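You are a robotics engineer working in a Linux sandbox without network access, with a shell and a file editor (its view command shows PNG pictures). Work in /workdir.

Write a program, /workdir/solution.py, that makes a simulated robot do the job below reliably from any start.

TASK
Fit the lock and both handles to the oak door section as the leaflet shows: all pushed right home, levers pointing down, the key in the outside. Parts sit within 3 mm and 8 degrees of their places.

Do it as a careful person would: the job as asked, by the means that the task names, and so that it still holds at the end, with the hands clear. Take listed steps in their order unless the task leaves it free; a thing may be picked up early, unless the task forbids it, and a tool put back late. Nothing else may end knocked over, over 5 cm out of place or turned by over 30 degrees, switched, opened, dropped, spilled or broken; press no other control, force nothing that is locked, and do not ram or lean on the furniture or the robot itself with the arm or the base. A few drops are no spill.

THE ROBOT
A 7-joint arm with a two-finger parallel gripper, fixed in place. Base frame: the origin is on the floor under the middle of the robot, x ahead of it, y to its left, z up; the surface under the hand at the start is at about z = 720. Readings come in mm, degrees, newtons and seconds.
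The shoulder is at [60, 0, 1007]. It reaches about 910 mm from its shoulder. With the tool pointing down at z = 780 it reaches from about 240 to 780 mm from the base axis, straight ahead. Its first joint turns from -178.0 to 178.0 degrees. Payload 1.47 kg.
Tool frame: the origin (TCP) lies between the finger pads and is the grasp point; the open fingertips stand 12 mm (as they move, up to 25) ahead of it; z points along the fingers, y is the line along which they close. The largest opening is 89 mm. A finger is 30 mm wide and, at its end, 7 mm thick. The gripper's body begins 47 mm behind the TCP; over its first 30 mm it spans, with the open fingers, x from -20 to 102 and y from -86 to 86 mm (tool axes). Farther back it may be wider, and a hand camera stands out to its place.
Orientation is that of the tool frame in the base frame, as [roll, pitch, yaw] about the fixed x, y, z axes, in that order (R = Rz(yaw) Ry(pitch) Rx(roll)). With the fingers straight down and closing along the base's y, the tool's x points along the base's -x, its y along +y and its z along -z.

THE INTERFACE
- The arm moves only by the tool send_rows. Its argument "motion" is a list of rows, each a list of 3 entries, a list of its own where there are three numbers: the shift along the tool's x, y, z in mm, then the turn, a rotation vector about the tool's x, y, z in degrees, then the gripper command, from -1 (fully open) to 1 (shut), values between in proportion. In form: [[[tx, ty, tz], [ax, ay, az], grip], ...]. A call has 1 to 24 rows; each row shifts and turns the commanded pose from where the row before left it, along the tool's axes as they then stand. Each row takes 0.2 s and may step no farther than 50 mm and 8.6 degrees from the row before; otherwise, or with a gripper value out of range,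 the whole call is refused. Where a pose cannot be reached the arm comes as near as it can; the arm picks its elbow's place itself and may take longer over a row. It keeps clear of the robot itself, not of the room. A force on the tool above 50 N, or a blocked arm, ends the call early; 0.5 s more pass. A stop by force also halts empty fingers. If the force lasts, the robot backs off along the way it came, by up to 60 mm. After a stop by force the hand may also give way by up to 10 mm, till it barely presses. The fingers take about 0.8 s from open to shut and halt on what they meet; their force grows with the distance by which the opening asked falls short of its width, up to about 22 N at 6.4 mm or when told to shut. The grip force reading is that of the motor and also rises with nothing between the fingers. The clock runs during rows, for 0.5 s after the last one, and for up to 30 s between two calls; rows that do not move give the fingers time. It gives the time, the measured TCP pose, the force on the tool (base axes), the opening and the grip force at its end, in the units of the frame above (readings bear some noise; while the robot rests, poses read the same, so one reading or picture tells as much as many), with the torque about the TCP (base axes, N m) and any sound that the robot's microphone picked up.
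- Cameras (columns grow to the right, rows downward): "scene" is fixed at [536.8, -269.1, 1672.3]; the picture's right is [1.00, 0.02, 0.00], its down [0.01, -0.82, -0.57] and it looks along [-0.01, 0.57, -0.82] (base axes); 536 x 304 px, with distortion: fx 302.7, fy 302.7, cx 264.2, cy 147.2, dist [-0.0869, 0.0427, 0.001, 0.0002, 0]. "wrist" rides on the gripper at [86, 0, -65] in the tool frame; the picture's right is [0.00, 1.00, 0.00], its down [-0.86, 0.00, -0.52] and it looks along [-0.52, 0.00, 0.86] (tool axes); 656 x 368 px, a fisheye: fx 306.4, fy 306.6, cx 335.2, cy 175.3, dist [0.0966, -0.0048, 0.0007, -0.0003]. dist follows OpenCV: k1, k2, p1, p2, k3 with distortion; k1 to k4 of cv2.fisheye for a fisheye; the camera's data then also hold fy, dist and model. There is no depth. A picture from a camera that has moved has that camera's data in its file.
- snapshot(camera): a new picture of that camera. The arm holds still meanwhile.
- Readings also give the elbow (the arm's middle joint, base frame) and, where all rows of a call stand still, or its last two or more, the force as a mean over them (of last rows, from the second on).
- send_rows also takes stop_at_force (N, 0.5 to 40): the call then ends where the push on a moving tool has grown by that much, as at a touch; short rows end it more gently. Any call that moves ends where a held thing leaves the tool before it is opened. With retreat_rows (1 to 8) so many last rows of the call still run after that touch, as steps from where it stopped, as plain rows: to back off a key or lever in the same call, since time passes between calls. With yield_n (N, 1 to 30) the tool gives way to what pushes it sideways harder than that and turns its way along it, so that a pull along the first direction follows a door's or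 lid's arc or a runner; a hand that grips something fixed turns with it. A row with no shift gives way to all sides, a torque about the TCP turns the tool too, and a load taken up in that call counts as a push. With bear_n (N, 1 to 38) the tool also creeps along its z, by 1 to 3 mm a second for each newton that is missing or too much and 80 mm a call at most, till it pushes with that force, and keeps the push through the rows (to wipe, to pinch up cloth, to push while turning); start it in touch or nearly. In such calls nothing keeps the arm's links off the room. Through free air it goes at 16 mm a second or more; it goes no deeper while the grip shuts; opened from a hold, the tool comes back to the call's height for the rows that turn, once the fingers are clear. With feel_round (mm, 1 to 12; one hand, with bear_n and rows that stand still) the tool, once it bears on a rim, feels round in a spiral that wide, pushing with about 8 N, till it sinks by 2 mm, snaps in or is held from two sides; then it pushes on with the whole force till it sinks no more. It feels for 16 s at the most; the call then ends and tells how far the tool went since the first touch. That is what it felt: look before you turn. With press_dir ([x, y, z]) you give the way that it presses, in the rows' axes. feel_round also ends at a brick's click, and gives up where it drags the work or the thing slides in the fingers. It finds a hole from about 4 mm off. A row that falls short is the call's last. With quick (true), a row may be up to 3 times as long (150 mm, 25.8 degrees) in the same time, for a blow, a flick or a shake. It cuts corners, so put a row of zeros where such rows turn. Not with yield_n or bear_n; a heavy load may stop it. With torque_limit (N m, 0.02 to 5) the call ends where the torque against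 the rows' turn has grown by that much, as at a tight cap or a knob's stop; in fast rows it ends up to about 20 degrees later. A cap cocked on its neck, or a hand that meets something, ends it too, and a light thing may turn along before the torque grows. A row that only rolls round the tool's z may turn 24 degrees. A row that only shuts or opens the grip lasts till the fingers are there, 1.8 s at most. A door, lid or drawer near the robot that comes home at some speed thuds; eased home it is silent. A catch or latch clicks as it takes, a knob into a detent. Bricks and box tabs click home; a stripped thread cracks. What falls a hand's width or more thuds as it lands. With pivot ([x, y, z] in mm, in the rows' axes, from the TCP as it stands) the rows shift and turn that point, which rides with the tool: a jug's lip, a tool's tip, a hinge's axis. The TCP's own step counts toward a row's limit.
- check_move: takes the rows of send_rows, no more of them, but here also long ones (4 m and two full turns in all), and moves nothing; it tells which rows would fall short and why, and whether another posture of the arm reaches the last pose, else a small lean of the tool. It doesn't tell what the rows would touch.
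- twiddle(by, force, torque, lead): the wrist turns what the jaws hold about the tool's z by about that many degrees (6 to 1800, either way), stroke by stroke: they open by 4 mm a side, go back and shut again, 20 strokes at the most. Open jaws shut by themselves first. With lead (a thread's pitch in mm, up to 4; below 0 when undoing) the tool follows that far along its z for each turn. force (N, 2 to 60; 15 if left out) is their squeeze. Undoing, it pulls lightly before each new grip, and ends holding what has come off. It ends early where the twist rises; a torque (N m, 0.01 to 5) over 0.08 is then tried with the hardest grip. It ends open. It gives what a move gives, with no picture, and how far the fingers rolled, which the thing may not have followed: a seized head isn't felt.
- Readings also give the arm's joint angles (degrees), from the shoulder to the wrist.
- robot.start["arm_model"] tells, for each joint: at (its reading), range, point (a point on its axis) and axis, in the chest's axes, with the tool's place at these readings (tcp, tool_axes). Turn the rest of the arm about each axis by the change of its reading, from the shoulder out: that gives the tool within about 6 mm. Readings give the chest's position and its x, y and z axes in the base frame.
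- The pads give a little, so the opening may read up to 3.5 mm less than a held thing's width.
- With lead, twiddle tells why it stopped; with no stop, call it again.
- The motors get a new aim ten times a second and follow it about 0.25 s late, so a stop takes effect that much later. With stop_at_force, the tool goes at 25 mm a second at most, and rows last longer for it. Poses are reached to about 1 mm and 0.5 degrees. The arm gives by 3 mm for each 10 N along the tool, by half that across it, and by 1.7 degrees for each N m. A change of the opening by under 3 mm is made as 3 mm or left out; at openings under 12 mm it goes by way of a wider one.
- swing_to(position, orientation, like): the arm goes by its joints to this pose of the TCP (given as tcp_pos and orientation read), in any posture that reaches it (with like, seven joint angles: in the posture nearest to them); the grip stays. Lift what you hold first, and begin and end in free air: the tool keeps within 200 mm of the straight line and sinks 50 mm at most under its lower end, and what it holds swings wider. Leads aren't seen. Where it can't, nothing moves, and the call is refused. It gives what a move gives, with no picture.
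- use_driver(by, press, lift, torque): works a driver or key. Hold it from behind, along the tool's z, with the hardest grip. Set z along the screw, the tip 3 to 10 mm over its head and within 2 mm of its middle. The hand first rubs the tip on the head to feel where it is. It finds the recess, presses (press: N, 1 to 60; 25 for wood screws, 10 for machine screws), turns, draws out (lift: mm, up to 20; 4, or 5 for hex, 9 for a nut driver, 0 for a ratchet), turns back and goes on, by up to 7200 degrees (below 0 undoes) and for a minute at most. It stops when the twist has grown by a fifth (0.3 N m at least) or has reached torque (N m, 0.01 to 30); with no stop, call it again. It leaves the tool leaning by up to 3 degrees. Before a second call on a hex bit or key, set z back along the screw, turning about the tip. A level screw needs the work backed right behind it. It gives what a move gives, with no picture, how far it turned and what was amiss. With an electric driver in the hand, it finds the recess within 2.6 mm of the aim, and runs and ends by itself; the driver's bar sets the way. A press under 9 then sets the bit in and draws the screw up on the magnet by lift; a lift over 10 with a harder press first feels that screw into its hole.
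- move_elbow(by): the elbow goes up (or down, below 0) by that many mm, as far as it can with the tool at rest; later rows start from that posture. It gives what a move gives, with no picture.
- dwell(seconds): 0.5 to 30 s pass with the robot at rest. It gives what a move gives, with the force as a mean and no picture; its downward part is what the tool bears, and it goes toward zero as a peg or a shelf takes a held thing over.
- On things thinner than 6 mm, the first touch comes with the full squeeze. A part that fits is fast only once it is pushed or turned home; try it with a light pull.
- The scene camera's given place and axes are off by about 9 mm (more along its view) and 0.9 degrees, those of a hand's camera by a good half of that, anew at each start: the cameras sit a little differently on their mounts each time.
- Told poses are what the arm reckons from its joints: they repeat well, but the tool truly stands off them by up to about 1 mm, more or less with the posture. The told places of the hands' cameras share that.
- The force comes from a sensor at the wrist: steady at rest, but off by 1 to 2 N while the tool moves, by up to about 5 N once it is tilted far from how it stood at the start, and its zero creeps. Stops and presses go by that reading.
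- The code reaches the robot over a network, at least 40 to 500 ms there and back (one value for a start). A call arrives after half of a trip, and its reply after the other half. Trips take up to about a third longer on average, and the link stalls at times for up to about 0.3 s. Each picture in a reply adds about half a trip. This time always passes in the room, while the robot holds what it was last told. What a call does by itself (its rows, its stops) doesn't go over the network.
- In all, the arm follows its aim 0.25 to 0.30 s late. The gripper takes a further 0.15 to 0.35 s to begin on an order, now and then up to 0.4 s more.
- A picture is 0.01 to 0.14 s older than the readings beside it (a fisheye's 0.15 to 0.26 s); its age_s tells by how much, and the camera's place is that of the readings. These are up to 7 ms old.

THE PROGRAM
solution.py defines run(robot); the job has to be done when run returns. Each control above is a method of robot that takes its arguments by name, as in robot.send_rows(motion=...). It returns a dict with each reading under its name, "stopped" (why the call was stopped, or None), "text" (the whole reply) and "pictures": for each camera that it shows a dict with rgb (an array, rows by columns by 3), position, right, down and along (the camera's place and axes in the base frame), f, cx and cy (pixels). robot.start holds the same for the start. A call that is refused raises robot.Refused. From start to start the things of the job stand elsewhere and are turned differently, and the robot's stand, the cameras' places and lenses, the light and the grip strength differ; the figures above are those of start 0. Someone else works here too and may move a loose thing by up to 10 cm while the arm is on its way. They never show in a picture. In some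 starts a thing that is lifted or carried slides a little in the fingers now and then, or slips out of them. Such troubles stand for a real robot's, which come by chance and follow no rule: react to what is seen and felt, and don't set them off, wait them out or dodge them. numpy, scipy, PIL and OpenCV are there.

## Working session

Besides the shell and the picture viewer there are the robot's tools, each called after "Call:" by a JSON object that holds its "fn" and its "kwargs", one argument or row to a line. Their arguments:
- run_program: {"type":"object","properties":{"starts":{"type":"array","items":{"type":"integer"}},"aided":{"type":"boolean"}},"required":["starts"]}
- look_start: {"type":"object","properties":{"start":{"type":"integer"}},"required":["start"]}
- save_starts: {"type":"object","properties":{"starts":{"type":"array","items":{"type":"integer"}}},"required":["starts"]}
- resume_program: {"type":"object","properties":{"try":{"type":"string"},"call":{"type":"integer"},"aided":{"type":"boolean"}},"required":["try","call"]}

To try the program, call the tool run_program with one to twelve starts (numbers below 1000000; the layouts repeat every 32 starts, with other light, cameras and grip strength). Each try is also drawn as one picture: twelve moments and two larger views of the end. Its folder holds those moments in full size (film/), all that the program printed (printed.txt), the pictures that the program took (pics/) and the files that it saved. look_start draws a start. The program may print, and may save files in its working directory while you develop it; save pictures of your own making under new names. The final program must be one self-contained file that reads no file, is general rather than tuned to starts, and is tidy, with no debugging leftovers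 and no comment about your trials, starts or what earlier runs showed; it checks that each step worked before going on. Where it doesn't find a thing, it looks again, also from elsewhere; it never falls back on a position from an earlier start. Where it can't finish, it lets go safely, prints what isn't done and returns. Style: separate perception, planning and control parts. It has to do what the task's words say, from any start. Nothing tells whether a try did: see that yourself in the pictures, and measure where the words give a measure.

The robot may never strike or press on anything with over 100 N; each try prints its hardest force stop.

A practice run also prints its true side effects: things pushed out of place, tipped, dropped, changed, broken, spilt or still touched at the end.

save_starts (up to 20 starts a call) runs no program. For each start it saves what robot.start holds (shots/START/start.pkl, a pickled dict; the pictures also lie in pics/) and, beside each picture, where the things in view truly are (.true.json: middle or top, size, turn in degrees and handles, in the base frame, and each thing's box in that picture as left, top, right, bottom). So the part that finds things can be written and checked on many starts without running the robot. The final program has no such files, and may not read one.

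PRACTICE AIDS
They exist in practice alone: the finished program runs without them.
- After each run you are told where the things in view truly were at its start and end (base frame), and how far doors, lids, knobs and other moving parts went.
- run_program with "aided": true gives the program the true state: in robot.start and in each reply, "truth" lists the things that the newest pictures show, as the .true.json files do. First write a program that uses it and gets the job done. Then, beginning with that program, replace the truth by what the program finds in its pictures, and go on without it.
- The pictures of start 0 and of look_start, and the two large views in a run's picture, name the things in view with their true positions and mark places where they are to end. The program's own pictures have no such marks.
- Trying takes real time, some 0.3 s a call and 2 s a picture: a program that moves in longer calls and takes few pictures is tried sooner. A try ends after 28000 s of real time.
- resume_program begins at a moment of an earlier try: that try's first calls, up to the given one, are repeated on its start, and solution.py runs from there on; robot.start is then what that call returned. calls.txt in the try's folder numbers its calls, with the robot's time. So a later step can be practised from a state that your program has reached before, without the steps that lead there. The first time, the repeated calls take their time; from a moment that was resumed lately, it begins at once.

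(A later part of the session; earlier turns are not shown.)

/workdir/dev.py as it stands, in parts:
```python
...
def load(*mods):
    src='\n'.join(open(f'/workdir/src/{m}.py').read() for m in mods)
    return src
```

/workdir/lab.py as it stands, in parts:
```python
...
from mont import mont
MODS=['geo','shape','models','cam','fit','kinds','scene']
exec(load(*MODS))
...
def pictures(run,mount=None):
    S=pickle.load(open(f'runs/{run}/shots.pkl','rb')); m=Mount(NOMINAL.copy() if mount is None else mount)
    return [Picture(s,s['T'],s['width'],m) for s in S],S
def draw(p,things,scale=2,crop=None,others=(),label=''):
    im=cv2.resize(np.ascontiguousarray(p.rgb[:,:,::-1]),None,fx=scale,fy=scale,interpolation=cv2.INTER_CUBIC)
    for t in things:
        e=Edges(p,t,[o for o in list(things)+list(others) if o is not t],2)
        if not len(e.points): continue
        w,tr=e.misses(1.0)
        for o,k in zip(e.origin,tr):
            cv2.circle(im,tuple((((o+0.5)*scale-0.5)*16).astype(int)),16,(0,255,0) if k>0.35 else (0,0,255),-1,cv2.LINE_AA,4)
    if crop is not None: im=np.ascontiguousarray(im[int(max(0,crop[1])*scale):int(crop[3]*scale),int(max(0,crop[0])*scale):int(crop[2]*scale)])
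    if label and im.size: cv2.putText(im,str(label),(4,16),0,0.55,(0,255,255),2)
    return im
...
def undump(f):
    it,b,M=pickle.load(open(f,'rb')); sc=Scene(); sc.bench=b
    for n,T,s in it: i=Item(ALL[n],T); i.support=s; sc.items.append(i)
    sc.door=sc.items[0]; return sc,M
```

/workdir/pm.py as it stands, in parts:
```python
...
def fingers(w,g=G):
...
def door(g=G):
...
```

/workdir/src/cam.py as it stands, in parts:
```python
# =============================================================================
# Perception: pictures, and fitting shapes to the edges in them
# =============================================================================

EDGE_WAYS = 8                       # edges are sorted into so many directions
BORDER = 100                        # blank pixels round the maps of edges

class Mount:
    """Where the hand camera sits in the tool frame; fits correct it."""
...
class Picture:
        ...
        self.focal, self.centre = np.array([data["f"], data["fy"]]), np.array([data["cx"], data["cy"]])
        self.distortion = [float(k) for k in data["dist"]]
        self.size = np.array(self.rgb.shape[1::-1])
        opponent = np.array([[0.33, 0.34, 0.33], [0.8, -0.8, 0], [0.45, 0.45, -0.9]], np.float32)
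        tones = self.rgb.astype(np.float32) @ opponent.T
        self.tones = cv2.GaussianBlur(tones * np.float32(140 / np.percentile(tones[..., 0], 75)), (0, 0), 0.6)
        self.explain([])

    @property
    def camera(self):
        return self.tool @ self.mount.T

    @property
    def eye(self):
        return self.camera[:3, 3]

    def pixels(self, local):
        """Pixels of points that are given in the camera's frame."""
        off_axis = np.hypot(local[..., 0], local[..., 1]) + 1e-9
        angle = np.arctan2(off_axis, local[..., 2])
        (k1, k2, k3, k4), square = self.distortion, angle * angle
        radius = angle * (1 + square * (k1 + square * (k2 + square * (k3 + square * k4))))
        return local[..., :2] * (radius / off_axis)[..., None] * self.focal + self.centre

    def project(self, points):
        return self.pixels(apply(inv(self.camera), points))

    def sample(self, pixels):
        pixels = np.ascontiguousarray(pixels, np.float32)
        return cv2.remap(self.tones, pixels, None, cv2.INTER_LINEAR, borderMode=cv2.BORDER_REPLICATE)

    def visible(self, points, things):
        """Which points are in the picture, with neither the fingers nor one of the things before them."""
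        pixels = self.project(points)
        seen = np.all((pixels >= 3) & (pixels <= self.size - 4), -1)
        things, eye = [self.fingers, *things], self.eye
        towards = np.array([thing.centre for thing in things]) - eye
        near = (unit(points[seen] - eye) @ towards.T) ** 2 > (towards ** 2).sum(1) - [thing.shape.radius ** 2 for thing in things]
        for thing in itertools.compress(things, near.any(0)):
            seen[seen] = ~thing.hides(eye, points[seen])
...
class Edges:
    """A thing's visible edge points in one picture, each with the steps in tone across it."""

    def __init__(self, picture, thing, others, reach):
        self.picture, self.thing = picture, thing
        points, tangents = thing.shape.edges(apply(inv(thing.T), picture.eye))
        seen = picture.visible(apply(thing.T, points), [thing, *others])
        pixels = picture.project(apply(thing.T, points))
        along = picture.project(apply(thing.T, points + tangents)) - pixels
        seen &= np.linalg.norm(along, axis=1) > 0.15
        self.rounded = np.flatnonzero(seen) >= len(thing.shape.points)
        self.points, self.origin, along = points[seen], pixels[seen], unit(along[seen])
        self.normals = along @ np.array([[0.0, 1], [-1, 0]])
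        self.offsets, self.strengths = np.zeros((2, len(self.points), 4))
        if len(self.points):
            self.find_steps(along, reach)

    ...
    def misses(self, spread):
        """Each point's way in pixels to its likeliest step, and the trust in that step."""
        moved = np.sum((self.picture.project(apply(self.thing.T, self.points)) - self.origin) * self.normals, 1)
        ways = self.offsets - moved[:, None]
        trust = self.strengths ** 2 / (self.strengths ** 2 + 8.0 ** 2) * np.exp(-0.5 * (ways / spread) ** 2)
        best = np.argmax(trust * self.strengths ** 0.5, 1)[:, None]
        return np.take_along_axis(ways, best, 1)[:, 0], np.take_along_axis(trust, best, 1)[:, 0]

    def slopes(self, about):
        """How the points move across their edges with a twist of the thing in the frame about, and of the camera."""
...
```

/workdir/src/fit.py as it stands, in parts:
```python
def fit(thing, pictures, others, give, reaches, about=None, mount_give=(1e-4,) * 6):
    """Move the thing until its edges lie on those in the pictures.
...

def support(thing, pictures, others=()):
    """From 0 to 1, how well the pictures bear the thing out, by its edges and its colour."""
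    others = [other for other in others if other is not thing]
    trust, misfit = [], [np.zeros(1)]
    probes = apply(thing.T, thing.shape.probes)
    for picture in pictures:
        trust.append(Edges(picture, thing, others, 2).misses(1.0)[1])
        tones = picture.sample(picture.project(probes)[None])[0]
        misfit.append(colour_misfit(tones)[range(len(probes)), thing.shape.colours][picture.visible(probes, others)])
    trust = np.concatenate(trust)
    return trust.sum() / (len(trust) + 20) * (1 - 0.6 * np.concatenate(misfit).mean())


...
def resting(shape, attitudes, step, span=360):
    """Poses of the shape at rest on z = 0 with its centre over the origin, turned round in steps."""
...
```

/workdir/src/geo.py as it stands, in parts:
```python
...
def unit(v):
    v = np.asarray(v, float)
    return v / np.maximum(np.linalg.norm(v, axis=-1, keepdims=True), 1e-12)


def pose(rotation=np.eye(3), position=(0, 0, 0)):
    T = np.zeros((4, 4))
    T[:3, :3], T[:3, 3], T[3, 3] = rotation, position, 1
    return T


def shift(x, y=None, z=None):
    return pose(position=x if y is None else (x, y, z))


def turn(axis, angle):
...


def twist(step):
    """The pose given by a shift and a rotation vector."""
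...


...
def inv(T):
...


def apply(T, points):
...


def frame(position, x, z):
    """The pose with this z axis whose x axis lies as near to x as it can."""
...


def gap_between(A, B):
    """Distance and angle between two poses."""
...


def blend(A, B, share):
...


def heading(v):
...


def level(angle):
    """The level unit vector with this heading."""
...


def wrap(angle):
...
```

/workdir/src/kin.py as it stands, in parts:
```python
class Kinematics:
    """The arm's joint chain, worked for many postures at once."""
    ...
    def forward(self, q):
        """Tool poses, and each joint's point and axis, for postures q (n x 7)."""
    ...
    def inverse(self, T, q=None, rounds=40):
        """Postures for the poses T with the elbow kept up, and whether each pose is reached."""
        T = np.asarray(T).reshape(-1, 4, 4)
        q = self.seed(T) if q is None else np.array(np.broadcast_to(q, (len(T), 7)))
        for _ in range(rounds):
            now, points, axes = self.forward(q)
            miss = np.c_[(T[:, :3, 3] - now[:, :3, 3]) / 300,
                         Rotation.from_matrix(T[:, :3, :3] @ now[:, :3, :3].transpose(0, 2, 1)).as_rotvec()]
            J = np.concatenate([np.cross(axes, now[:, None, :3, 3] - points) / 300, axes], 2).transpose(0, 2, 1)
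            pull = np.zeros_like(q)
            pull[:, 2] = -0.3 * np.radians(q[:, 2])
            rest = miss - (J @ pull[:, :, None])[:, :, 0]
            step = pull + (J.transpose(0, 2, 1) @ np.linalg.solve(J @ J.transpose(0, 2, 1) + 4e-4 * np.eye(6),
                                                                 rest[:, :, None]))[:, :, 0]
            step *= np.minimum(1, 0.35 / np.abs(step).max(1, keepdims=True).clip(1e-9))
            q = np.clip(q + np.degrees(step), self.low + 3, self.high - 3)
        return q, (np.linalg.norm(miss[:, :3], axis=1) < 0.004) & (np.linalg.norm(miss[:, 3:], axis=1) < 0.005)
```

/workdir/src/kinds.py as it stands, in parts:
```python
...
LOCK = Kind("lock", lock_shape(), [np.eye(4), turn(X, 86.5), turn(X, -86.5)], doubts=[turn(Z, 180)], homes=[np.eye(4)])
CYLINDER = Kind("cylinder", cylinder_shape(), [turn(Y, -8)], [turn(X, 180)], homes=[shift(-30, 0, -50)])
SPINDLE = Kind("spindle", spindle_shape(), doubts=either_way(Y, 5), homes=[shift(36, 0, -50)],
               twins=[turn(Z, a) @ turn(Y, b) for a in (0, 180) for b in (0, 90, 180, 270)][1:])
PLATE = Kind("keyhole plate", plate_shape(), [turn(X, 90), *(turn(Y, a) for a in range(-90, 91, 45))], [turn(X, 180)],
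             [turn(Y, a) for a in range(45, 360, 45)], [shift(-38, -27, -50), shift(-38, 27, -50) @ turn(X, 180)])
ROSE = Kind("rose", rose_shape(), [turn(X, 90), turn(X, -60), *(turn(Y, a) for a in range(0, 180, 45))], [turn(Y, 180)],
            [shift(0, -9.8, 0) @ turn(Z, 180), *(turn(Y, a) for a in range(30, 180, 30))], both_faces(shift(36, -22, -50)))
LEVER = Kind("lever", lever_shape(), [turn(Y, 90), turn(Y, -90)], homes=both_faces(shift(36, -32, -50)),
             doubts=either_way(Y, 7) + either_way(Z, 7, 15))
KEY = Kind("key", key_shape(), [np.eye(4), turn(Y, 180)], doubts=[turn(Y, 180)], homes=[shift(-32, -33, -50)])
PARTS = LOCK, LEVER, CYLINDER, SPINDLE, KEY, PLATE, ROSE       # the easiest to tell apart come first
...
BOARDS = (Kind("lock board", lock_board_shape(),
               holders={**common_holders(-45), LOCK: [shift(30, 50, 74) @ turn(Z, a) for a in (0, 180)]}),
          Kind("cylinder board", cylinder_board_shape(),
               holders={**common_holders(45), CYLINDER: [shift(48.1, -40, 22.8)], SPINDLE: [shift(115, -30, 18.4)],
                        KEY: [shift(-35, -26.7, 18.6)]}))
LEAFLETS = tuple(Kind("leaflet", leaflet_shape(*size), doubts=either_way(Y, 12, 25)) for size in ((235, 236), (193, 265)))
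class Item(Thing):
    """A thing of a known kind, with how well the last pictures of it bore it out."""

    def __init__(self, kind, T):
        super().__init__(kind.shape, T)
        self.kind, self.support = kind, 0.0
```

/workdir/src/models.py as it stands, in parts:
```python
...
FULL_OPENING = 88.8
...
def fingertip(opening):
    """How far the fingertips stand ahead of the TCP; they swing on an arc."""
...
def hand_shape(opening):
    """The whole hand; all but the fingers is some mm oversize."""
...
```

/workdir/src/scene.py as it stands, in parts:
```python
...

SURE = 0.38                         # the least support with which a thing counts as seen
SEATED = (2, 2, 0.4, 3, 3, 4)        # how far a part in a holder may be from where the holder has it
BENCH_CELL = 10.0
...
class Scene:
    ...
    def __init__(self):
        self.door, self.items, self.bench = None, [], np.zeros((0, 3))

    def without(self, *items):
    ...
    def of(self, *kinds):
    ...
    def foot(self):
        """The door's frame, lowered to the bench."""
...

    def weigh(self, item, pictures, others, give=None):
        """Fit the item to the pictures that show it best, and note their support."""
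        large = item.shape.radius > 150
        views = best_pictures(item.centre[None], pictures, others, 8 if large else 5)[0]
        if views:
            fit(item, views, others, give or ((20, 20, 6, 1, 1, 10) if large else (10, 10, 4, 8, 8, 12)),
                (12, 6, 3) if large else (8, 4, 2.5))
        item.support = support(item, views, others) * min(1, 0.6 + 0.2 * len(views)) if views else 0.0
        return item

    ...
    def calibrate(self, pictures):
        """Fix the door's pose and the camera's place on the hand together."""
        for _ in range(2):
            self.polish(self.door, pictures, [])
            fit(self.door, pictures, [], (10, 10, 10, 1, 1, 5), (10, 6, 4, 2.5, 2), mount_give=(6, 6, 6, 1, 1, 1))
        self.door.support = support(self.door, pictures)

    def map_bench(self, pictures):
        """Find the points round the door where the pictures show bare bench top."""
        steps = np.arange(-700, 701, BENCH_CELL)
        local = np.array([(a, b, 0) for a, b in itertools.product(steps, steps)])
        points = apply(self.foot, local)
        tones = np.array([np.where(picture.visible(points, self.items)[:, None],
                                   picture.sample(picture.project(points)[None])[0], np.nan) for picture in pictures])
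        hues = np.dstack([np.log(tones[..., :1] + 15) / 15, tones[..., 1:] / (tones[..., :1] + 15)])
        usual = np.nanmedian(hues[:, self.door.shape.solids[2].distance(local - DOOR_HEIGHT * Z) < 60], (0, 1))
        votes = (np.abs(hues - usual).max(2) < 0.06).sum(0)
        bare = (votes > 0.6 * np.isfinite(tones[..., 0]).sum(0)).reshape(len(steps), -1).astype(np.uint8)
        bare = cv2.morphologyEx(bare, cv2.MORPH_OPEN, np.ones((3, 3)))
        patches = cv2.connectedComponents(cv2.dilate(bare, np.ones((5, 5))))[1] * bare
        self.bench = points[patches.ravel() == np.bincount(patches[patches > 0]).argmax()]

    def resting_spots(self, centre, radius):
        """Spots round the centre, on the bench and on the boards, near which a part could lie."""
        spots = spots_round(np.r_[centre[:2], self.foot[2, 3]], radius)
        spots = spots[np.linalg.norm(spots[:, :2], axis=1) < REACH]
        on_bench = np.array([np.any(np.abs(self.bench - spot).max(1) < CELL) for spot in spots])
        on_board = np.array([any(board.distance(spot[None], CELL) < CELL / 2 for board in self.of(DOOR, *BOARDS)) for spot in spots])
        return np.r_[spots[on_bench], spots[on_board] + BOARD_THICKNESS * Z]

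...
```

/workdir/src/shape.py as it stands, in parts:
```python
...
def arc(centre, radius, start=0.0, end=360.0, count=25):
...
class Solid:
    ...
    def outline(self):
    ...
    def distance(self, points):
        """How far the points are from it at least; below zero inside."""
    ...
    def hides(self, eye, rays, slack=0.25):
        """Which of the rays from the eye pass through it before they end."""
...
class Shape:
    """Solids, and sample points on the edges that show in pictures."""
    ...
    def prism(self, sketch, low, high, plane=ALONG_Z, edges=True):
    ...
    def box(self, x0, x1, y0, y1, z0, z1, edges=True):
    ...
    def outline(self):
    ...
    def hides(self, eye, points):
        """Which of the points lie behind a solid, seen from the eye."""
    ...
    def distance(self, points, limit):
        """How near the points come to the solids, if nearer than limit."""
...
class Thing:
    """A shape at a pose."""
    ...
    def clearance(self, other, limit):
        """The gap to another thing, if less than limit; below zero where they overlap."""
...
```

View /workdir/v/a.png

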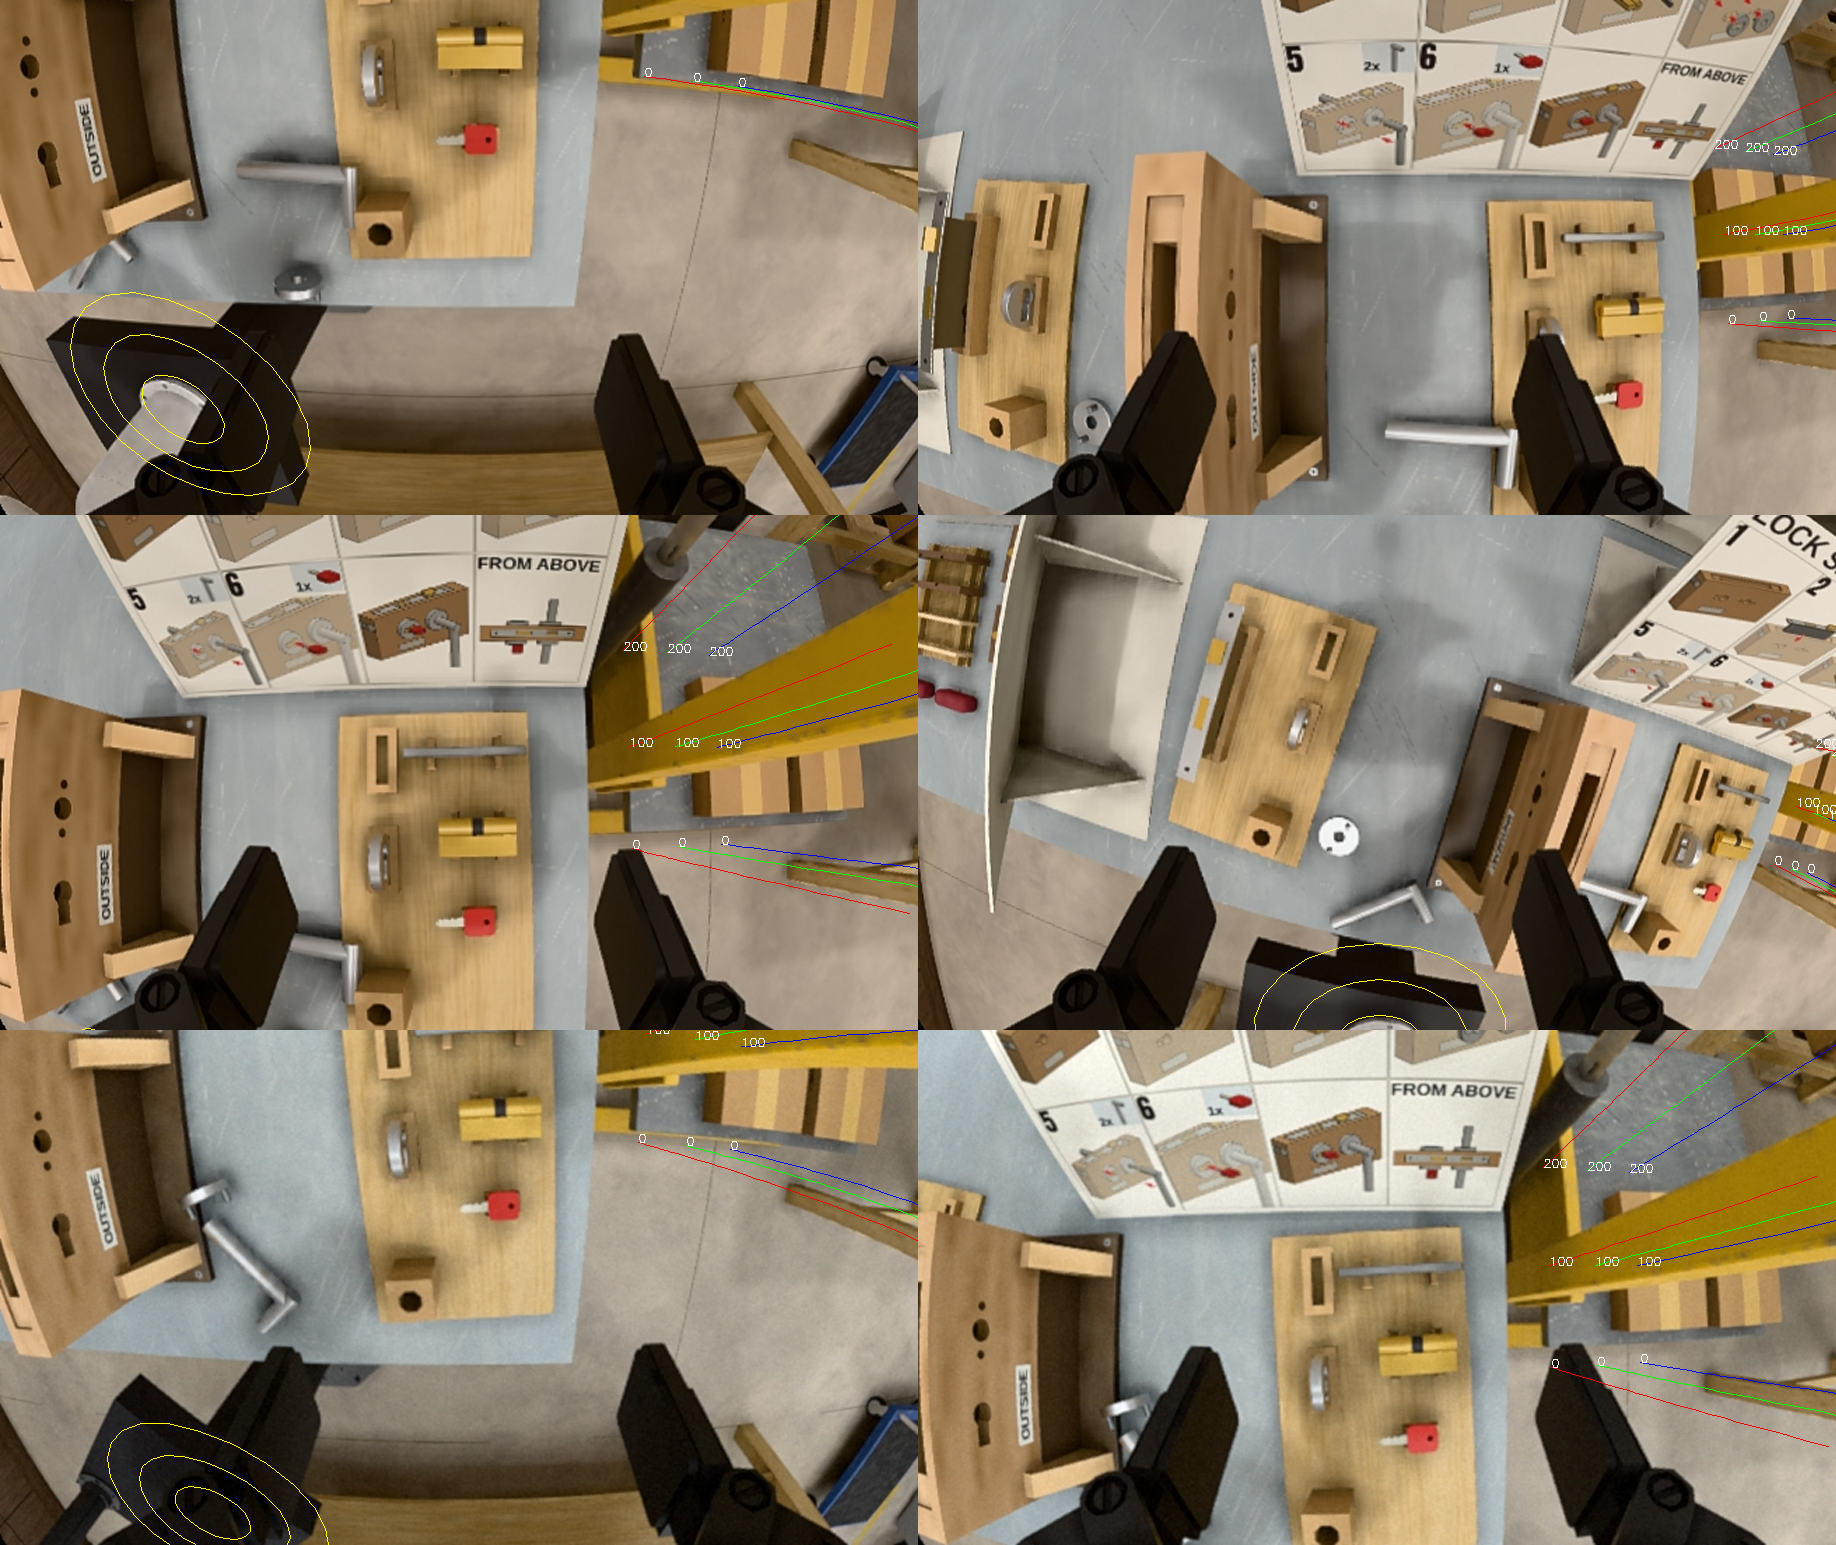

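```bash
cd /workdir && python3 - <<'E'
s=open('src/fit.py').read()
old=s[:s.index("def support(")]
new='''def fit(things, pictures, others, give, reaches, about=None, mount_give=(1e-4,) * 6):
    """Move the things, as one body, until their edges lie on those in the pictures.

    give tells how far they may be from where they are now: six spreads along and about the axes of the
    frame about, or else the base's axes. With mount_give, the camera's place on the hand is corrected too.
    """
    about, mount = shift(things[0].centre) if about is None else about, pictures[0].mount
    stiffness, drift = 1 / np.r_[give, mount_give] ** 2.0, np.zeros(12)
    for reach in reaches:
        found = [Edges(picture, thing, [*things, *others], reach) for picture in pictures for thing in things]
        for spread in np.geomspace(0.7 * reach, max(0.25 * reach, 0.6), 4):
            H, g = np.diag(stiffness), -stiffness * drift
            for edges in (edges for edges in found if len(edges.points)):
                ways, trust = edges.misses(spread)
                J = edges.slopes(about)
                weighted = J.T * trust / max(0.7, 0.5 * spread) ** 2
                H, g = H + weighted @ J, g + weighted @ ways
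            step = np.linalg.solve(H, g)
            for thing in things:
                thing.T = about @ twist(step[:6]) @ inv(about) @ thing.T
            about, mount.T, drift = about @ twist(step[:6]), mount.T @ twist(step[6:]), drift + step


'''
s=s.replace(old,new).replace("Edges(picture, thing, others, 2)","Edges(picture, thing, [thing, *others], 2)")
open('src/fit.py','w').write(s)
s=open('src/cam.py').read().replace("[thing, *others])","things)").replace("def __init__(self, picture, thing, others, reach)","def __init__(self, picture, thing, things, reach)"); open('src/cam.py','w').write(s)
s=open('lab.py').read().replace("[o for o in list(things)+list(others) if o is not t]","list(things)+list(others)"); open('lab.py','w').write(s)
s=open('src/scene.py').read().replace("fit(item, views","fit([item], views").replace("fit(self.door, pictures","fit([self.door], pictures"); open('src/scene.py','w').write(s)
s=open('src/kinds.py').read().replace("self.kind, self.support = kind, 0.0","self.kind, self.support, self.home = kind, 0.0, None").replace('with how well the last pictures of it bore it out."""','with how well the last pictures bore it out, and its home once it is fitted."""'); open('src/kinds.py','w').write(s)
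s=open('src/kin.py').read()
s=s.replace("            J = np.concatenate([np.cross(axes","            if np.abs(miss).max() < 2e-4 and np.abs(q[:, 2]).max() < 1:\n                break\n            J = np.concatenate([np.cross(axes")
s='''# =============================================================================
# Planning: the arm's postures
# =============================================================================


'''+s
open('src/kin.py','w').write(s)
E
cat > src/grips.py <<'E'
# =============================================================================
# Planning: ways to hold each kind of part, and how it goes into the door
# =============================================================================

PAD_HALF = 15.0
CAMERA_PLACE = np.array([86.0, 0, -65])


class Contact:
    """Where the pads touch a part: along a line on either side of a point, on flat or on round faces."""

    def __init__(self, point, closing, line, length, width, flat):
        self.point, self.closing, self.line = np.array(point, float), closing, line
        self.length, self.width, self.flat = length, width, flat

    def grips(self, approach, leans, offsets, depths, cost=0.0, exact=True):
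        """Grips whose pads cover enough of the line: turned about the closing axis, moved sideways, and more or less deep."""
        spots = np.linspace(-0.5, 0.5, 21)[:, None] * self.length * self.line
        spots = spots + np.array([-1, 1])[:, None, None] * (0 if self.flat else 2.5) * np.cross(self.closing, self.line)
        for lean, offset, depth in itertools.product(leans, offsets, depths):
            ahead = apply(turn(self.closing, lean), approach)
            side = unit(np.cross(self.closing, ahead))
            covered = np.all((np.abs(spots @ side - offset) < PAD_HALF - 0.5) & (spots @ ahead < depth - 0.3), 0)
            cover = covered.mean() * self.length / min(self.length, 24)
            place = self.point + offset * side - (fingertip(self.width) - depth) * ahead
            for sign in (1, -1) if cover > 0.55 else ():
                yield Grip(self, frame(place, sign * side, ahead), cost + 2 * max(0, 1 - cover) + max(0, 7 - depth) / 15, exact)

    def seated(self, held):
        """The part's pose in the tool frame once the pads have centred and squared it."""
        axis = held[:3, :3] @ (self.closing if self.flat else self.line)
        square = np.sign(axis[1]) * Y if self.flat else unit(axis * (1, 0, 1))
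        point, swing = apply(held, self.point), np.cross(axis, square)
        return shift(point * (1, 0, 1)) @ turn(unit(swing), np.degrees(np.linalg.norm(swing))) @ shift(-point) @ held


class Grip:
    """The tool's pose in a part's frame. Only exact grips serve to fit the part; the others just move it."""

    def __init__(self, contact, tool, cost=0.0, exact=True):
        self.contact, self.tool, self.cost, self.exact, self.width = contact, tool, cost, exact, contact.width


def lock_grips():
    for x in (0, -15, 12):
        faceplate = Contact((x, 0, -1.2), Y, X, 60, 22, True)
        yield from faceplate.grips(-Z, range(-45, 46, 15), [0], [8], abs(x) / 30)
        for skew in (-12, -7, 7, 12):
            yield from faceplate.grips(apply(turn(X, skew), -Z), (-15, 0, 15), [0], [8], abs(x) / 30 + abs(skew) / 8, False)
        for approach in (Y, -Y):
            yield from Contact((x, 0, -37), Z, X, 60, 74, True).grips(approach, (-12, 0, 12), [0], (2, 4), abs(x) / 30, False)


def cylinder_grips():
    for approach, end in itertools.product((Z, -Z), (-1, 1)):
        contact = Contact((-8.2, end * 22.8, 0), X, Y, 20, 32.8, False)
        yield from contact.grips(approach, range(-30, 31, 10), (-7, -4.5, 0, 4.5, 7), (3, 4, 6))


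def spindle_grips():
    for roll in (0, 90, 180, 270):
        closing, approach = apply(turn(Y, roll), [X, -Z])
        yield from Contact((0, 0, 0), closing, Y, 60, 7.8, True).grips(approach, range(-33, 34, 11), [0], (2.5, 7))


def disc_grips(middle):
    for roll in range(0, 360, 10):
        closing, approach = apply(turn(Y, roll), [X, -Z])
        contact = Contact((0, middle, 0), closing, Y, 9.7, 49.4, False)
        yield from contact.grips(approach, range(-75, 76, 15), (-10.5, -9, 0, 9, 10.5), (1.5, 4, 7))


def lever_grips():
    for y in (-40, -36, -44):
        yield from Contact((0, y, 0), X, Y, 36, 18.6, True).grips(-Z, range(-30, 31, 10), [0], (20, 12), abs(y + 40) / 20)
    for z, roll in itertools.product((-38, -30, -48), (-30, -15, 0, 15, 30, 150, 165, 180, 195, 210)):
        closing, approach = apply(turn(Z, roll), [Y, -X])
        contact = Contact((0, -46.6, z), closing, Z, 60, 18.2, False)
        yield from contact.grips(approach, (-45, -30, -15), (-8, 0, 8), (3.5, 5), abs(z + 38) / 25, False)


def key_grips():
    for approach in (Z, -Z):
        yield from Contact((0, -13.5, 0), X, Y, 16, 24.8, True).grips(approach, range(-30, 31, 10), (-5, 5), (2.5, 7))


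class Fitting:
    """How a kind of part goes into the door, along entry in its own frame.

    It first meets something when depth short of home. It may be let go when most_short from home and
    pushed on, with the fingers open by straddle, at its back. anchor is the part that it goes on or into.
    """

    def __init__(self, grips, depth, most_short, back, straddle=0, anchor=None, entry=Y):
        self.source, self.depth, self.most_short, self.back = grips, depth, most_short, np.array(back, float)
        self.straddle, self.anchor, self.entry = straddle, anchor, entry

    @cached_property
    def grips(self):
        return list(self.source)

    @cached_property
    def final_grips(self):
        """Exact grips; where the part goes in from the side, those whose camera stays on that side."""
        return [grip for grip in self.grips if grip.exact and (self.entry[2] or
                (apply(grip.tool, CAMERA_PLACE) - grip.contact.point) @ self.entry < 10)]


FITTINGS = {LOCK: Fitting(lock_grips(), 74, 22, (12, 0, 0), entry=-Z),
            CYLINDER: Fitting(cylinder_grips(), 55, 16, (-8, -32.8, 0)),
            SPINDLE: Fitting(spindle_grips(), 77, 44, (0, -54.9, 0)),
            PLATE: Fitting(disc_grips(0), 10.6, 3, (0, -4.8, 0), 37, CYLINDER),
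            ROSE: Fitting(disc_grips(-4.9), 33, 4, (0, -9.8, 0), 24),
            LEVER: Fitting(lever_grips(), 23, 3, (0, -58.3, 0), anchor=SPINDLE),
            KEY: Fitting(key_grips(), 25.4, 2, (0, -26.9, 0), anchor=CYLINDER)}
STEPS = (LOCK,), (CYLINDER, SPINDLE), (PLATE, ROSE), (LEVER,), (KEY,)      # the leaflet's order
E
cat > src/plan.py <<'E'
# =============================================================================
# Planning: free paths, views, and how to move a part
# =============================================================================

ARM_RADIUS = 58.0
APPROACH = 60.0                     # length of the straight way to and from a grip
LEAST_GAP = 0.9
REGRIP_COST = 3.0


def raised(T, offset):
    """The pose moved by this offset in the base frame."""
    return shift(offset) @ T


def steepness(poses):
    """The angles between the tool's z and straight down."""
    return np.degrees(np.arccos(np.clip(-poses[..., 2, 2], -1, 1)))


def in_steps(A, B, length, angle):
    """Poses from A, left out, to B in even steps that are no larger than these."""
    count = max(1, int(np.ceil(np.max(np.divide(gap_between(A, B), (length, angle))))))
    return [blend(A, B, k / count) for k in range(1, count + 1)]


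class Site:
    """A place for a part, reached straight along way; it meets something from depth short of it on."""

    def __init__(self, T, way=-Z, depth=0.0, cost=0.0, home=None):
        self.T, self.way, self.depth, self.cost, self.home = T, way, depth, cost, home


class Stance:
    """The tool's pose where it takes or leaves a part, and the way by which the open hand comes or goes."""

    def __init__(self, tool, away, opening, cost, short=0.0):
        self.tool, self.away, self.opening, self.cost, self.short = tool, away, opening, cost, short


class Move:
    """A part taken with a grip and left at a site."""

    def __init__(self, grip, take, site, leave, cost):
        self.grip, self.take, self.site, self.leave, self.cost = grip, take, site, leave, cost


class Planner:
    """Finds ways for the arm among the things of the scene."""

    def __init__(self, kinematics, mount, scene):
        self.kinematics, self.mount, self.scene = kinematics, mount, scene
        column = Shape().prism(arc((0, 0), 80, count=13)[:-1], -270, 80).prism(arc((0, 0), 175, count=13)[:-1], -400, -264)
        self.body = Thing(column, shift(kinematics.shoulder))

    def obstacles(self, *left_out):
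        return [*self.scene.without(*left_out), *self.scene.walls]

    def postures(self, poses, near=None):
        """Postures for the poses, and whether the arm takes them with ease."""
        q, reached = self.kinematics.inverse(np.array(poses), near)
        return q, reached & (q[:, 1] > -32) & (np.abs(q[:, 2]) < 60) & (q[:, 5] > 12) & (np.abs(q[:, 6]) < 170)

    def gap(self, tool, opening, obstacles, limit, q=None, load=None):
        """The least gap, up to limit, from the obstacles and the bench to the hand, the arm and the load."""
        hand = Thing(hand_shape(round(opening)), tool)
        for thing in [hand] if load is None else [hand, Thing(load[0], tool @ load[1])]:
            limit = min(limit, apply(thing.T, thing.shape.outline)[:, 2].min() - self.scene.height)
            for obstacle in (*obstacles, self.body):
                limit = thing.clearance(obstacle, limit) if limit > -1 else limit
        if q is not None and limit > -1:
            joints = self.kinematics.forward(q)[1][0]
            axis = np.r_[np.linspace(joints[3], joints[5], 9), np.linspace(joints[5], joints[6], 3)]
            limit = min([limit, axis[:, 2].min() - self.scene.height - ARM_RADIUS]
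                        + [obstacle.distance(axis, ARM_RADIUS + limit) - ARM_RADIUS for obstacle in obstacles])
        return limit

    # ---- paths ----

    def route(self, start, q, goal, opening, obstacles, load=None):
        """Tool poses that lead freely from start, in posture q, to the goal; None if there are none."""
        end, reached = self.postures([goal])
        heights = self.scene.height + np.array([0, 130, 200, 270, 340, 420])
        for pull, height in itertools.product((0, 70, 160), heights) if reached[0] else ():
            tops = [self.drawn_in(raised(T, max(0, height - T[2, 3]) * Z), pull) for T in (start, goal)]
            ends, reached = self.postures(tops, [q, end[0]])
            if reached.all():
                sweep = np.linspace(*ends, int(np.abs(ends[1] - ends[0]).max() / 3) + 2)
                middle = list(self.kinematics.forward(sweep)[0])
                poses = [*in_steps(start, tops[0], 20, 5), *middle[1:-1], tops[1], *in_steps(tops[1], goal, 20, 5)]
                if self.is_free(poses, opening, obstacles, load):
                    return poses
        return None

    def drawn_in(self, T, pull):
        outward = (T[:3, 3] - self.kinematics.shoulder) * (1, 1, 0)
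        return raised(T, -np.clip(np.linalg.norm(outward) - 420, 0, pull) * unit(outward))

    def is_free(self, poses, opening, obstacles, load):
        """Whether a path keeps clear of everything, the more so the farther it is from its ends."""
        run = np.cumsum([0] + [np.dot(gap_between(A, B), (1, 1.5)) for A, B in zip(poses, poses[1:])])
        needs = np.clip(0.15 * np.minimum(run, run[-1] - run) - 1, -0.5, 20)
        q, reached = self.postures(poses)
        order = np.argsort(np.arange(len(poses)) * 0.618 % 1)
        return all(self.gap(poses[k], opening, obstacles, needs[k], q[k] if reached[k] else None, load) >= needs[k] for k in order)

    # ---- views ----

    def viewpoint(self, target, side, slant, distance):
        """The tool's pose from which the camera sees the target just clear of the fingers.

        The camera stands towards the heading side from the target, slant degrees off the vertical.
        """
        sight = self.mount.T[:3, :3] @ apply(turn(X, 8), Z)
        T = frame((0, 0, 0), level(side), -Z) @ turn(Y, np.degrees(np.arctan2(-sight[0], sight[2])) - slant)
        return raised(T, target - apply(T, self.mount.T[:3, 3] + distance * sight))

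    def views(self, target, options, opening, least_gap=25):
        """Of the options (side, slant, distance), in their order, the tool poses that are reached and free."""
        poses = [self.viewpoint(target, *option) for option in options]
        for T, q, reached in zip(poses, *self.postures(poses)):
            if reached and self.gap(T, opening, self.obstacles(), least_gap, q) >= least_gap:
                yield T

    def views_round(self, item, opening, count):
        """Tool poses for close looks at the item from different sides."""
        options = itertools.product(range(0, 360, 30), (8, 25, 40), (210, 270))
        points, others = apply(item.T, item.shape.points), self.scene.without(item)
        poses = list(self.views(item.centre, list(options), opening, 35))
        eyes = np.array([apply(T, self.mount.T[:3, 3]) for T in poses]).reshape(-1, 3)
        shown = np.array([1 - np.any([other.hides(eye, points) for other in others], 0).mean() for eye in eyes])
        worth, chosen = 3 * shown - np.linalg.norm(eyes - item.centre, axis=1) / 200, []
        for _ in range(min(count, len(poses))):
            spread = cdist(unit(eyes - item.centre), unit(eyes[chosen] - item.centre)).min(1, initial=0.9)
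            chosen.append(np.argmax(worth + 2 * spread))
        chosen.sort(key=lambda k: wrap(heading(poses[k][:, 0]) - heading(item.centre)))
        return [poses[k] for k in chosen]

    # ---- moving parts ----

    def stance(self, tool, q, part, width, openings, obstacles):
        """The best way for the open hand to or from a part that it holds with the tool at this pose."""
        tight = self.gap(tool, width, obstacles, 4, q)
        best = None
        for opening, away in itertools.product(openings, (-tool[:3, 2], Z)) if tight > LEAST_GAP else ():
            opening, gap = min(opening, FULL_OPENING), tight
            poses = [raised(tool, length * away) for length in (0, 8, 20, 38, APPROACH)]
            for T in poses:
                if gap > LEAST_GAP:
                    gap = Thing(hand_shape(round(opening)), T).clearance(part, self.gap(T, opening, obstacles, gap))
            cost = (4 - gap) / 2.5 + (openings[0] - opening) / 30
            if gap > LEAST_GAP and (best is None or cost < best.cost - 0.05):
                top, reached = self.postures(poses[-1:], q)
                if reached[0] and self.gap(poses[-1], opening, obstacles, 3, top[0]) >= 3:
                    best = Stance(tool, away, opening, cost)
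            if best is not None and gap >= tight - 0.1:
                break
        return best

    def taking(self, part, grip, obstacles):
        tool = part.T @ grip.tool
        lifted = raised(tool, self.scene.lift_needed(part) * Z)
        q, reached = self.postures([tool, lifted])
        if reached.all() and all(self.gap(blend(tool, lifted, share), grip.width, obstacles, 1) >= 1 for share in (0.3, 0.6, 1)):
            return self.stance(tool, q[0], part, grip.width, (grip.width + 16, grip.width + 9), obstacles)
        return None

    def leaving(self, kind, grip, site, q, obstacles):
        most_short = FITTINGS[kind].most_short if site.home is not None else 0
        for short in np.arange(max(0, most_short - 24), most_short + 0.1, 1.0):
            T = raised(site.T, -short * site.way)
            if short == most_short or self.gap(T @ grip.tool, grip.width, obstacles, 1.5) >= 1.5:
                stance = self.stance(T @ grip.tool, q, Thing(kind.shape, T), grip.width, (grip.width + 9,), obstacles)
                break
        way_in = [raised(site.T @ grip.tool, -length * site.way) for length in np.linspace(short + 4, site.depth + 20, 4)]
        if stance is None or any(self.gap(T, grip.width, obstacles, 1) < 1 for T in way_in) or not self.postures(way_in, q)[1].all():
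            return None
        stance.short, stance.cost = short, stance.cost + short / max(most_short, 1)
        return stance

    def best_move(self, part, sites, grips, left_out, held=False, onward=None):
        """The cheapest way to bring the part to one of the sites; onward tells the cost from a site on."""
        obstacles, tools = self.obstacles(left_out), np.array([grip.tool for grip in grips])
        corners = np.concatenate([solid.corners for solid in hand_shape(round(grips[0].width)).solids[6:]])

        def strain(poses):
            clear = (poses[..., 2, :3] @ corners.T).min(-1) + poses[..., 2, 3] > self.scene.height
            return np.where(clear & (steepness(poses) < 100), (steepness(poses) / 45) ** 2, np.inf)

        costs = np.array([grip.cost for grip in grips]) + (0 if held else strain(part.T @ tools))
        usable = np.flatnonzero(np.isfinite(costs))
        if not held and len(usable):
            usable = usable[self.postures(part.T @ tools[usable])[1]]
        ends = np.array([site.T for site in sites]).reshape(-1, 1, 4, 4) @ tools[usable]
        costs = costs[usable] + strain(ends) + np.array([site.cost for site in sites])[:, None]
        order = [np.unravel_index(k, costs.shape) for k in np.argsort(costs, None)[:min(np.isfinite(costs).sum(), 6000)]]
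        take = lru_cache(None)(lambda grip: None if held else self.taking(part, grip, obstacles))
        best, patience = None, 30
        for first in range(0, len(order), 200):
            batch = order[first:first + 200]
            for k, q, reached in zip(batch, *self.postures([ends[k] for k in batch])):
                site, grip = sites[k[0]], grips[usable[k[1]]]
                if best is not None and (costs[k] > best.cost or patience == 0):
                    return best
                if reached and (held or take(grip)) and np.isfinite(rest := onward(site) if onward else 0):
                    leave = self.leaving(part.kind, grip, site, q, obstacles)
                    patience -= best is not None
                    cost = np.inf if leave is None else costs[k] + leave.cost + (0 if held else take(grip).cost)
                    if np.isfinite(cost) and (best is None or cost + rest < best.cost + best.onward):
                        best = Move(grip, take(grip), site, leave, cost)
                        best.onward = rest
        return best

    def homes(self, kind):
        """The sites in the door that still lack a part of this kind."""
        fitting, taken = FITTINGS[kind], [item.home for item in self.scene.of(kind)]
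        poses = [(k, self.scene.door.T @ home, twin) for k, home in enumerate(kind.homes) if k not in taken for twin in kind.twins]
        through = len(kind.homes) == 1 and len(kind.twins) > 1
        return [Site(T @ twin, (T @ twin if through else T)[:3, :3] @ fitting.entry, fitting.depth, home=k) for k, T, twin in poses]

    def stations(self, part):
        """Sites where the part can be set down to be taken anew."""
        kind, others, sites = part.kind, self.scene.without(part), []
        for board in self.scene.of(*BOARDS) if kind in (LOCK, LEVER) else ():
            sites += [Site(board.T @ T, depth=58 if kind is LEVER else 28) for T in board.kind.holders.get(kind, ())]
        if kind is LOCK and not self.scene.fitted():
            sites += [Site(self.scene.door.T @ shift(0, 0, 6.5) @ turn(Z, a) @ turn(X, b) @ shift(0, 0, 35), cost=1.0)
                      for a in (0, 180) for b in (-90, 90)]
        upright = resting(kind.shape, [kind.attitudes[0] if kind in (LEVER, CYLINDER) else np.eye(4)], 30)
        upright = [T @ twin for T in upright for twin in kind.twins[:2]]
        for spot in self.scene.free_spots(part, 3):
            sites += [Site(shift(spot) @ T, cost=1.5 if kind in (LOCK, LEVER) else 0) for T in upright]
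        return [site for site in sites if all(Thing(kind.shape, site.T).clearance(other, 6) >= 6
                                              for other in others if other.kind in PARTS + LEAFLETS)]

    def next_move(self, part, grip=None):
        """The part's next move on its way into the door, or None; grip is the one in which it is held by now."""
        fitting, homes, held = FITTINGS[part.kind], self.homes(part.kind), grip is not None
        finals = fitting.final_grips if not held else [grip] * grip.exact
        direct = self.best_move(part, homes, finals, part, held) if finals else None
        if direct is not None and (held or direct.cost < REGRIP_COST + 1):
            return direct

        @lru_cache(None)
        def onward(site):
            move = self.best_move(Item(part.kind, site.T), homes, fitting.final_grips, part)
            return np.inf if move is None else move.cost

        stations, grips = self.stations(part), [grip] if held else fitting.grips
        detour = self.best_move(part, stations, grips, part, held, onward)
        if direct is not None and (detour is None or direct.cost < detour.cost + detour.onward + REGRIP_COST):
            return direct
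        return detour or self.best_move(part, stations, grips, part, held)
E
python3 - <<'E'
s=open('/workdir/src/scene.py').read()
s=s.replace("        self.door, self.items, self.bench = None, [], np.zeros((0, 3))\n","        self.door, self.items, self.bench, self.walls = None, [], np.zeros((0, 3)), []\n")
s=s.replace('''    def weigh(self''','''    @property
    def height(self):
        return BENCH_HEIGHT if self.door is None else self.foot[2, 3]

    def fitted(self):
        return [item for item in self.items if item.home is not None]

    def lift_needed(self, part):
        """How far the part has to rise to be clear of a holder."""
        return 75.0 if part.kind is LEVER and part.T[2, 2] > 0.7 else 45.0

    def free_spots(self, part, count):
        """Points of the bench, apart from each other, with the most room round them for the part."""
        points = self.bench[::7]
        radius = np.linalg.norm(points[:, :2], axis=1)
        room = np.min([cdist(points[:, :2], apply(item.T, item.shape.outline[::3])[:, :2]).min(1) for item in self.without(part)], 0)
        inland = (cdist(points, self.bench) < part.shape.radius + 25).sum(1) * BENCH_CELL ** 2 / (np.pi * (part.shape.radius + 25) ** 2)
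        worth, spots = np.minimum(room, part.shape.radius + 70) + 200 * inland - 0.25 * np.abs(radius - 520), []
        for _ in range(count):
            spots.append(points[np.argmax(worth)])
            worth[np.linalg.norm(points - spots[-1], axis=1) < 90] = -np.inf
        return spots

    def weigh(self''',1)
s=s.replace("SURE = 0.38 ","BENCH_HEIGHT = 720.0                # roughly; the door's foot tells it better\nSURE = 0.38 ")
s=s.replace('''np.bincount(patches[patches > 0]).argmax()]
''','''np.bincount(patches[patches > 0]).argmax()]
        self.put_up_walls()

    def put_up_walls(self):
        """Bar the room beside the bench, which hasn't been looked at."""
        local = apply(inv(self.foot), self.bench)
        self.walls = [Thing(Shape().box(local[:, 0].min() + 100, 600, y, y + side * 60, 0, 600, edges=False), self.foot)
                      for side, y in ((-1, local[:, 1].min() - 80), (1, local[:, 1].max() + 80))]
''')
open('/workdir/src/scene.py','w').write(s)
s=open('/workdir/lab.py').read().replace("'kinds','scene']","'kinds','scene','kin','grips','plan']").replace("sc.door=sc.items[0]; return","sc.door=sc.items[0]; sc.put_up_walls(); return")
s+='''
KIN=Kinematics(pickle.load(open('/workdir/shots/0/start.pkl','rb')))
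'''
open('/workdir/lab.py','w').write(s)
E
cat > t33.py <<'E'
from lab import *
def desc(m,sc):
    if m is None: return 'NONE'
    f=lambda T:f"{steepness(T):.0f}/{wrap(heading(T[:,0])-heading(T[:3,3]-KIN.shoulder)):.0f}"
    return f"{'HOME%d'%m.site.home if m.site.home is not None else 'st'+str(apply(inv(sc.foot),m.site.T[:3,3]).round())} c{m.cost:.1f} g{m.grip.cost:.1f} take {f(m.take.tool)} {m.take.cost:.1f} leave {f(m.leave.tool)} {m.leave.cost:.1f} sh{m.leave.short:.0f}"
if __name__=='__main__':
  for run in sys.argv[1:]:
    sc,M=undump(f'runs/{run}/scene.pkl'); pl=Planner(KIN,Mount(M),sc); print(run)
    for step in STEPS:
      for kind in step:
        for part in sc.of(kind):
            o=[]
            for k in range(3):
                t0=time.time(); m=pl.next_move(part); o.append(desc(m,sc)+f' [{time.time()-t0:.0f}s]')
                if m is None: break
                part.T=m.site.T; part.home=m.site.home
                if part.home is not None: break
            print('  ',kind.name[:5],' -> '.join(o),flush=True)
E
export OMP_NUM_THREADS=1; timeout 550 python3 t33.py 020_start0 020_start2
```

```text
020_start0
   lock HOME0 c1.4 g0.0 take 2/-35 0.0 leave 0/7 1.4 sh11 [1s]
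   cylin HOME0 c2.2 g0.4 take 1/-47 0.4 leave 0/-78 1.5 sh12 [2s]
   spind HOME0 c2.0 g0.3 take 7/-53 0.0 leave 0/92 1.7 sh39 [1s]
   keyho HOME1 c1.5 g0.2 take 0/-120 0.0 leave 0/-87 1.3 sh2 [2s]
   keyho HOME0 c2.4 g0.4 take 12/-53 0.6 leave 0/-78 1.3 sh2 [2s]
   rose HOME1 c2.4 g0.3 take 21/153 0.0 leave 18/95 1.7 sh3 [3s]
   rose HOME0 c2.8 g0.4 take 34/36 0.7 leave 0/-80 1.2 sh2 [6s]
   lever st[-127. -336.  123.] c4.6 g0.5 take 15/-113 1.2 leave 75/46 0.0 sh0 [5s] -> HOME0 c0.0 g0.0 take 0/135 0.0 leave 0/-77 0.0 sh0 [0s]
   lever st[-11. 236. 123.] c3.8 g0.5 take 26/-31 1.2 leave 60/25 0.0 sh0 [3s] -> HOME1 c0.0 g0.0 take 0/130 0.0 leave 0/89 0.0 sh0 [0s]
   key HOME0 c0.6 g0.0 take 3/-44 0.5 leave 0/-77 0.1 sh0 [1s]
020_start2
   lock HOME0 c1.6 g0.0 take 15/-56 0.0 leave 15/161 1.4 sh15 [1s]
   cylin HOME0 c2.1 g0.4 take 1/-69 0.3 leave 0/-107 1.5 sh12 [2s]
   spind HOME0 c1.9 g0.0 take 14/-72 0.0 leave 11/68 1.8 sh40 [1s]
   keyho HOME1 c1.5 g0.2 take 1/-131 0.0 leave 0/-115 1.3 sh2 [1s]
   keyho HOME0 c1.7 g0.4 take 8/-78 0.0 leave 0/-107 1.3 sh2 [2s]
   rose NONE [2s]
   rose HOME1 c1.4 g0.2 take 4/10 0.0 leave 0/68 1.2 sh2 [1s]
   lever st[-99. 212. 122.] c4.3 g0.8 take 40/23 0.9 leave 60/-153 0.0 sh0 [6s] -> HOME0 c0.0 g0.0 take 0/117 0.0 leave 0/-102 0.0 sh0 [0s]
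   lever st[-99. 212. 122.] c4.4 g0.5 take 15/-16 1.1 leave 75/27 0.0 sh0 [6s] -> HOME1 c0.0 g0.0 take 0/117 0.0 leave 0/65 0.0 sh0 [0s]
   key HOME0 c0.5 g0.0 take 2/-67 0.3 leave 0/-105 0.1 sh0 [0s]
```

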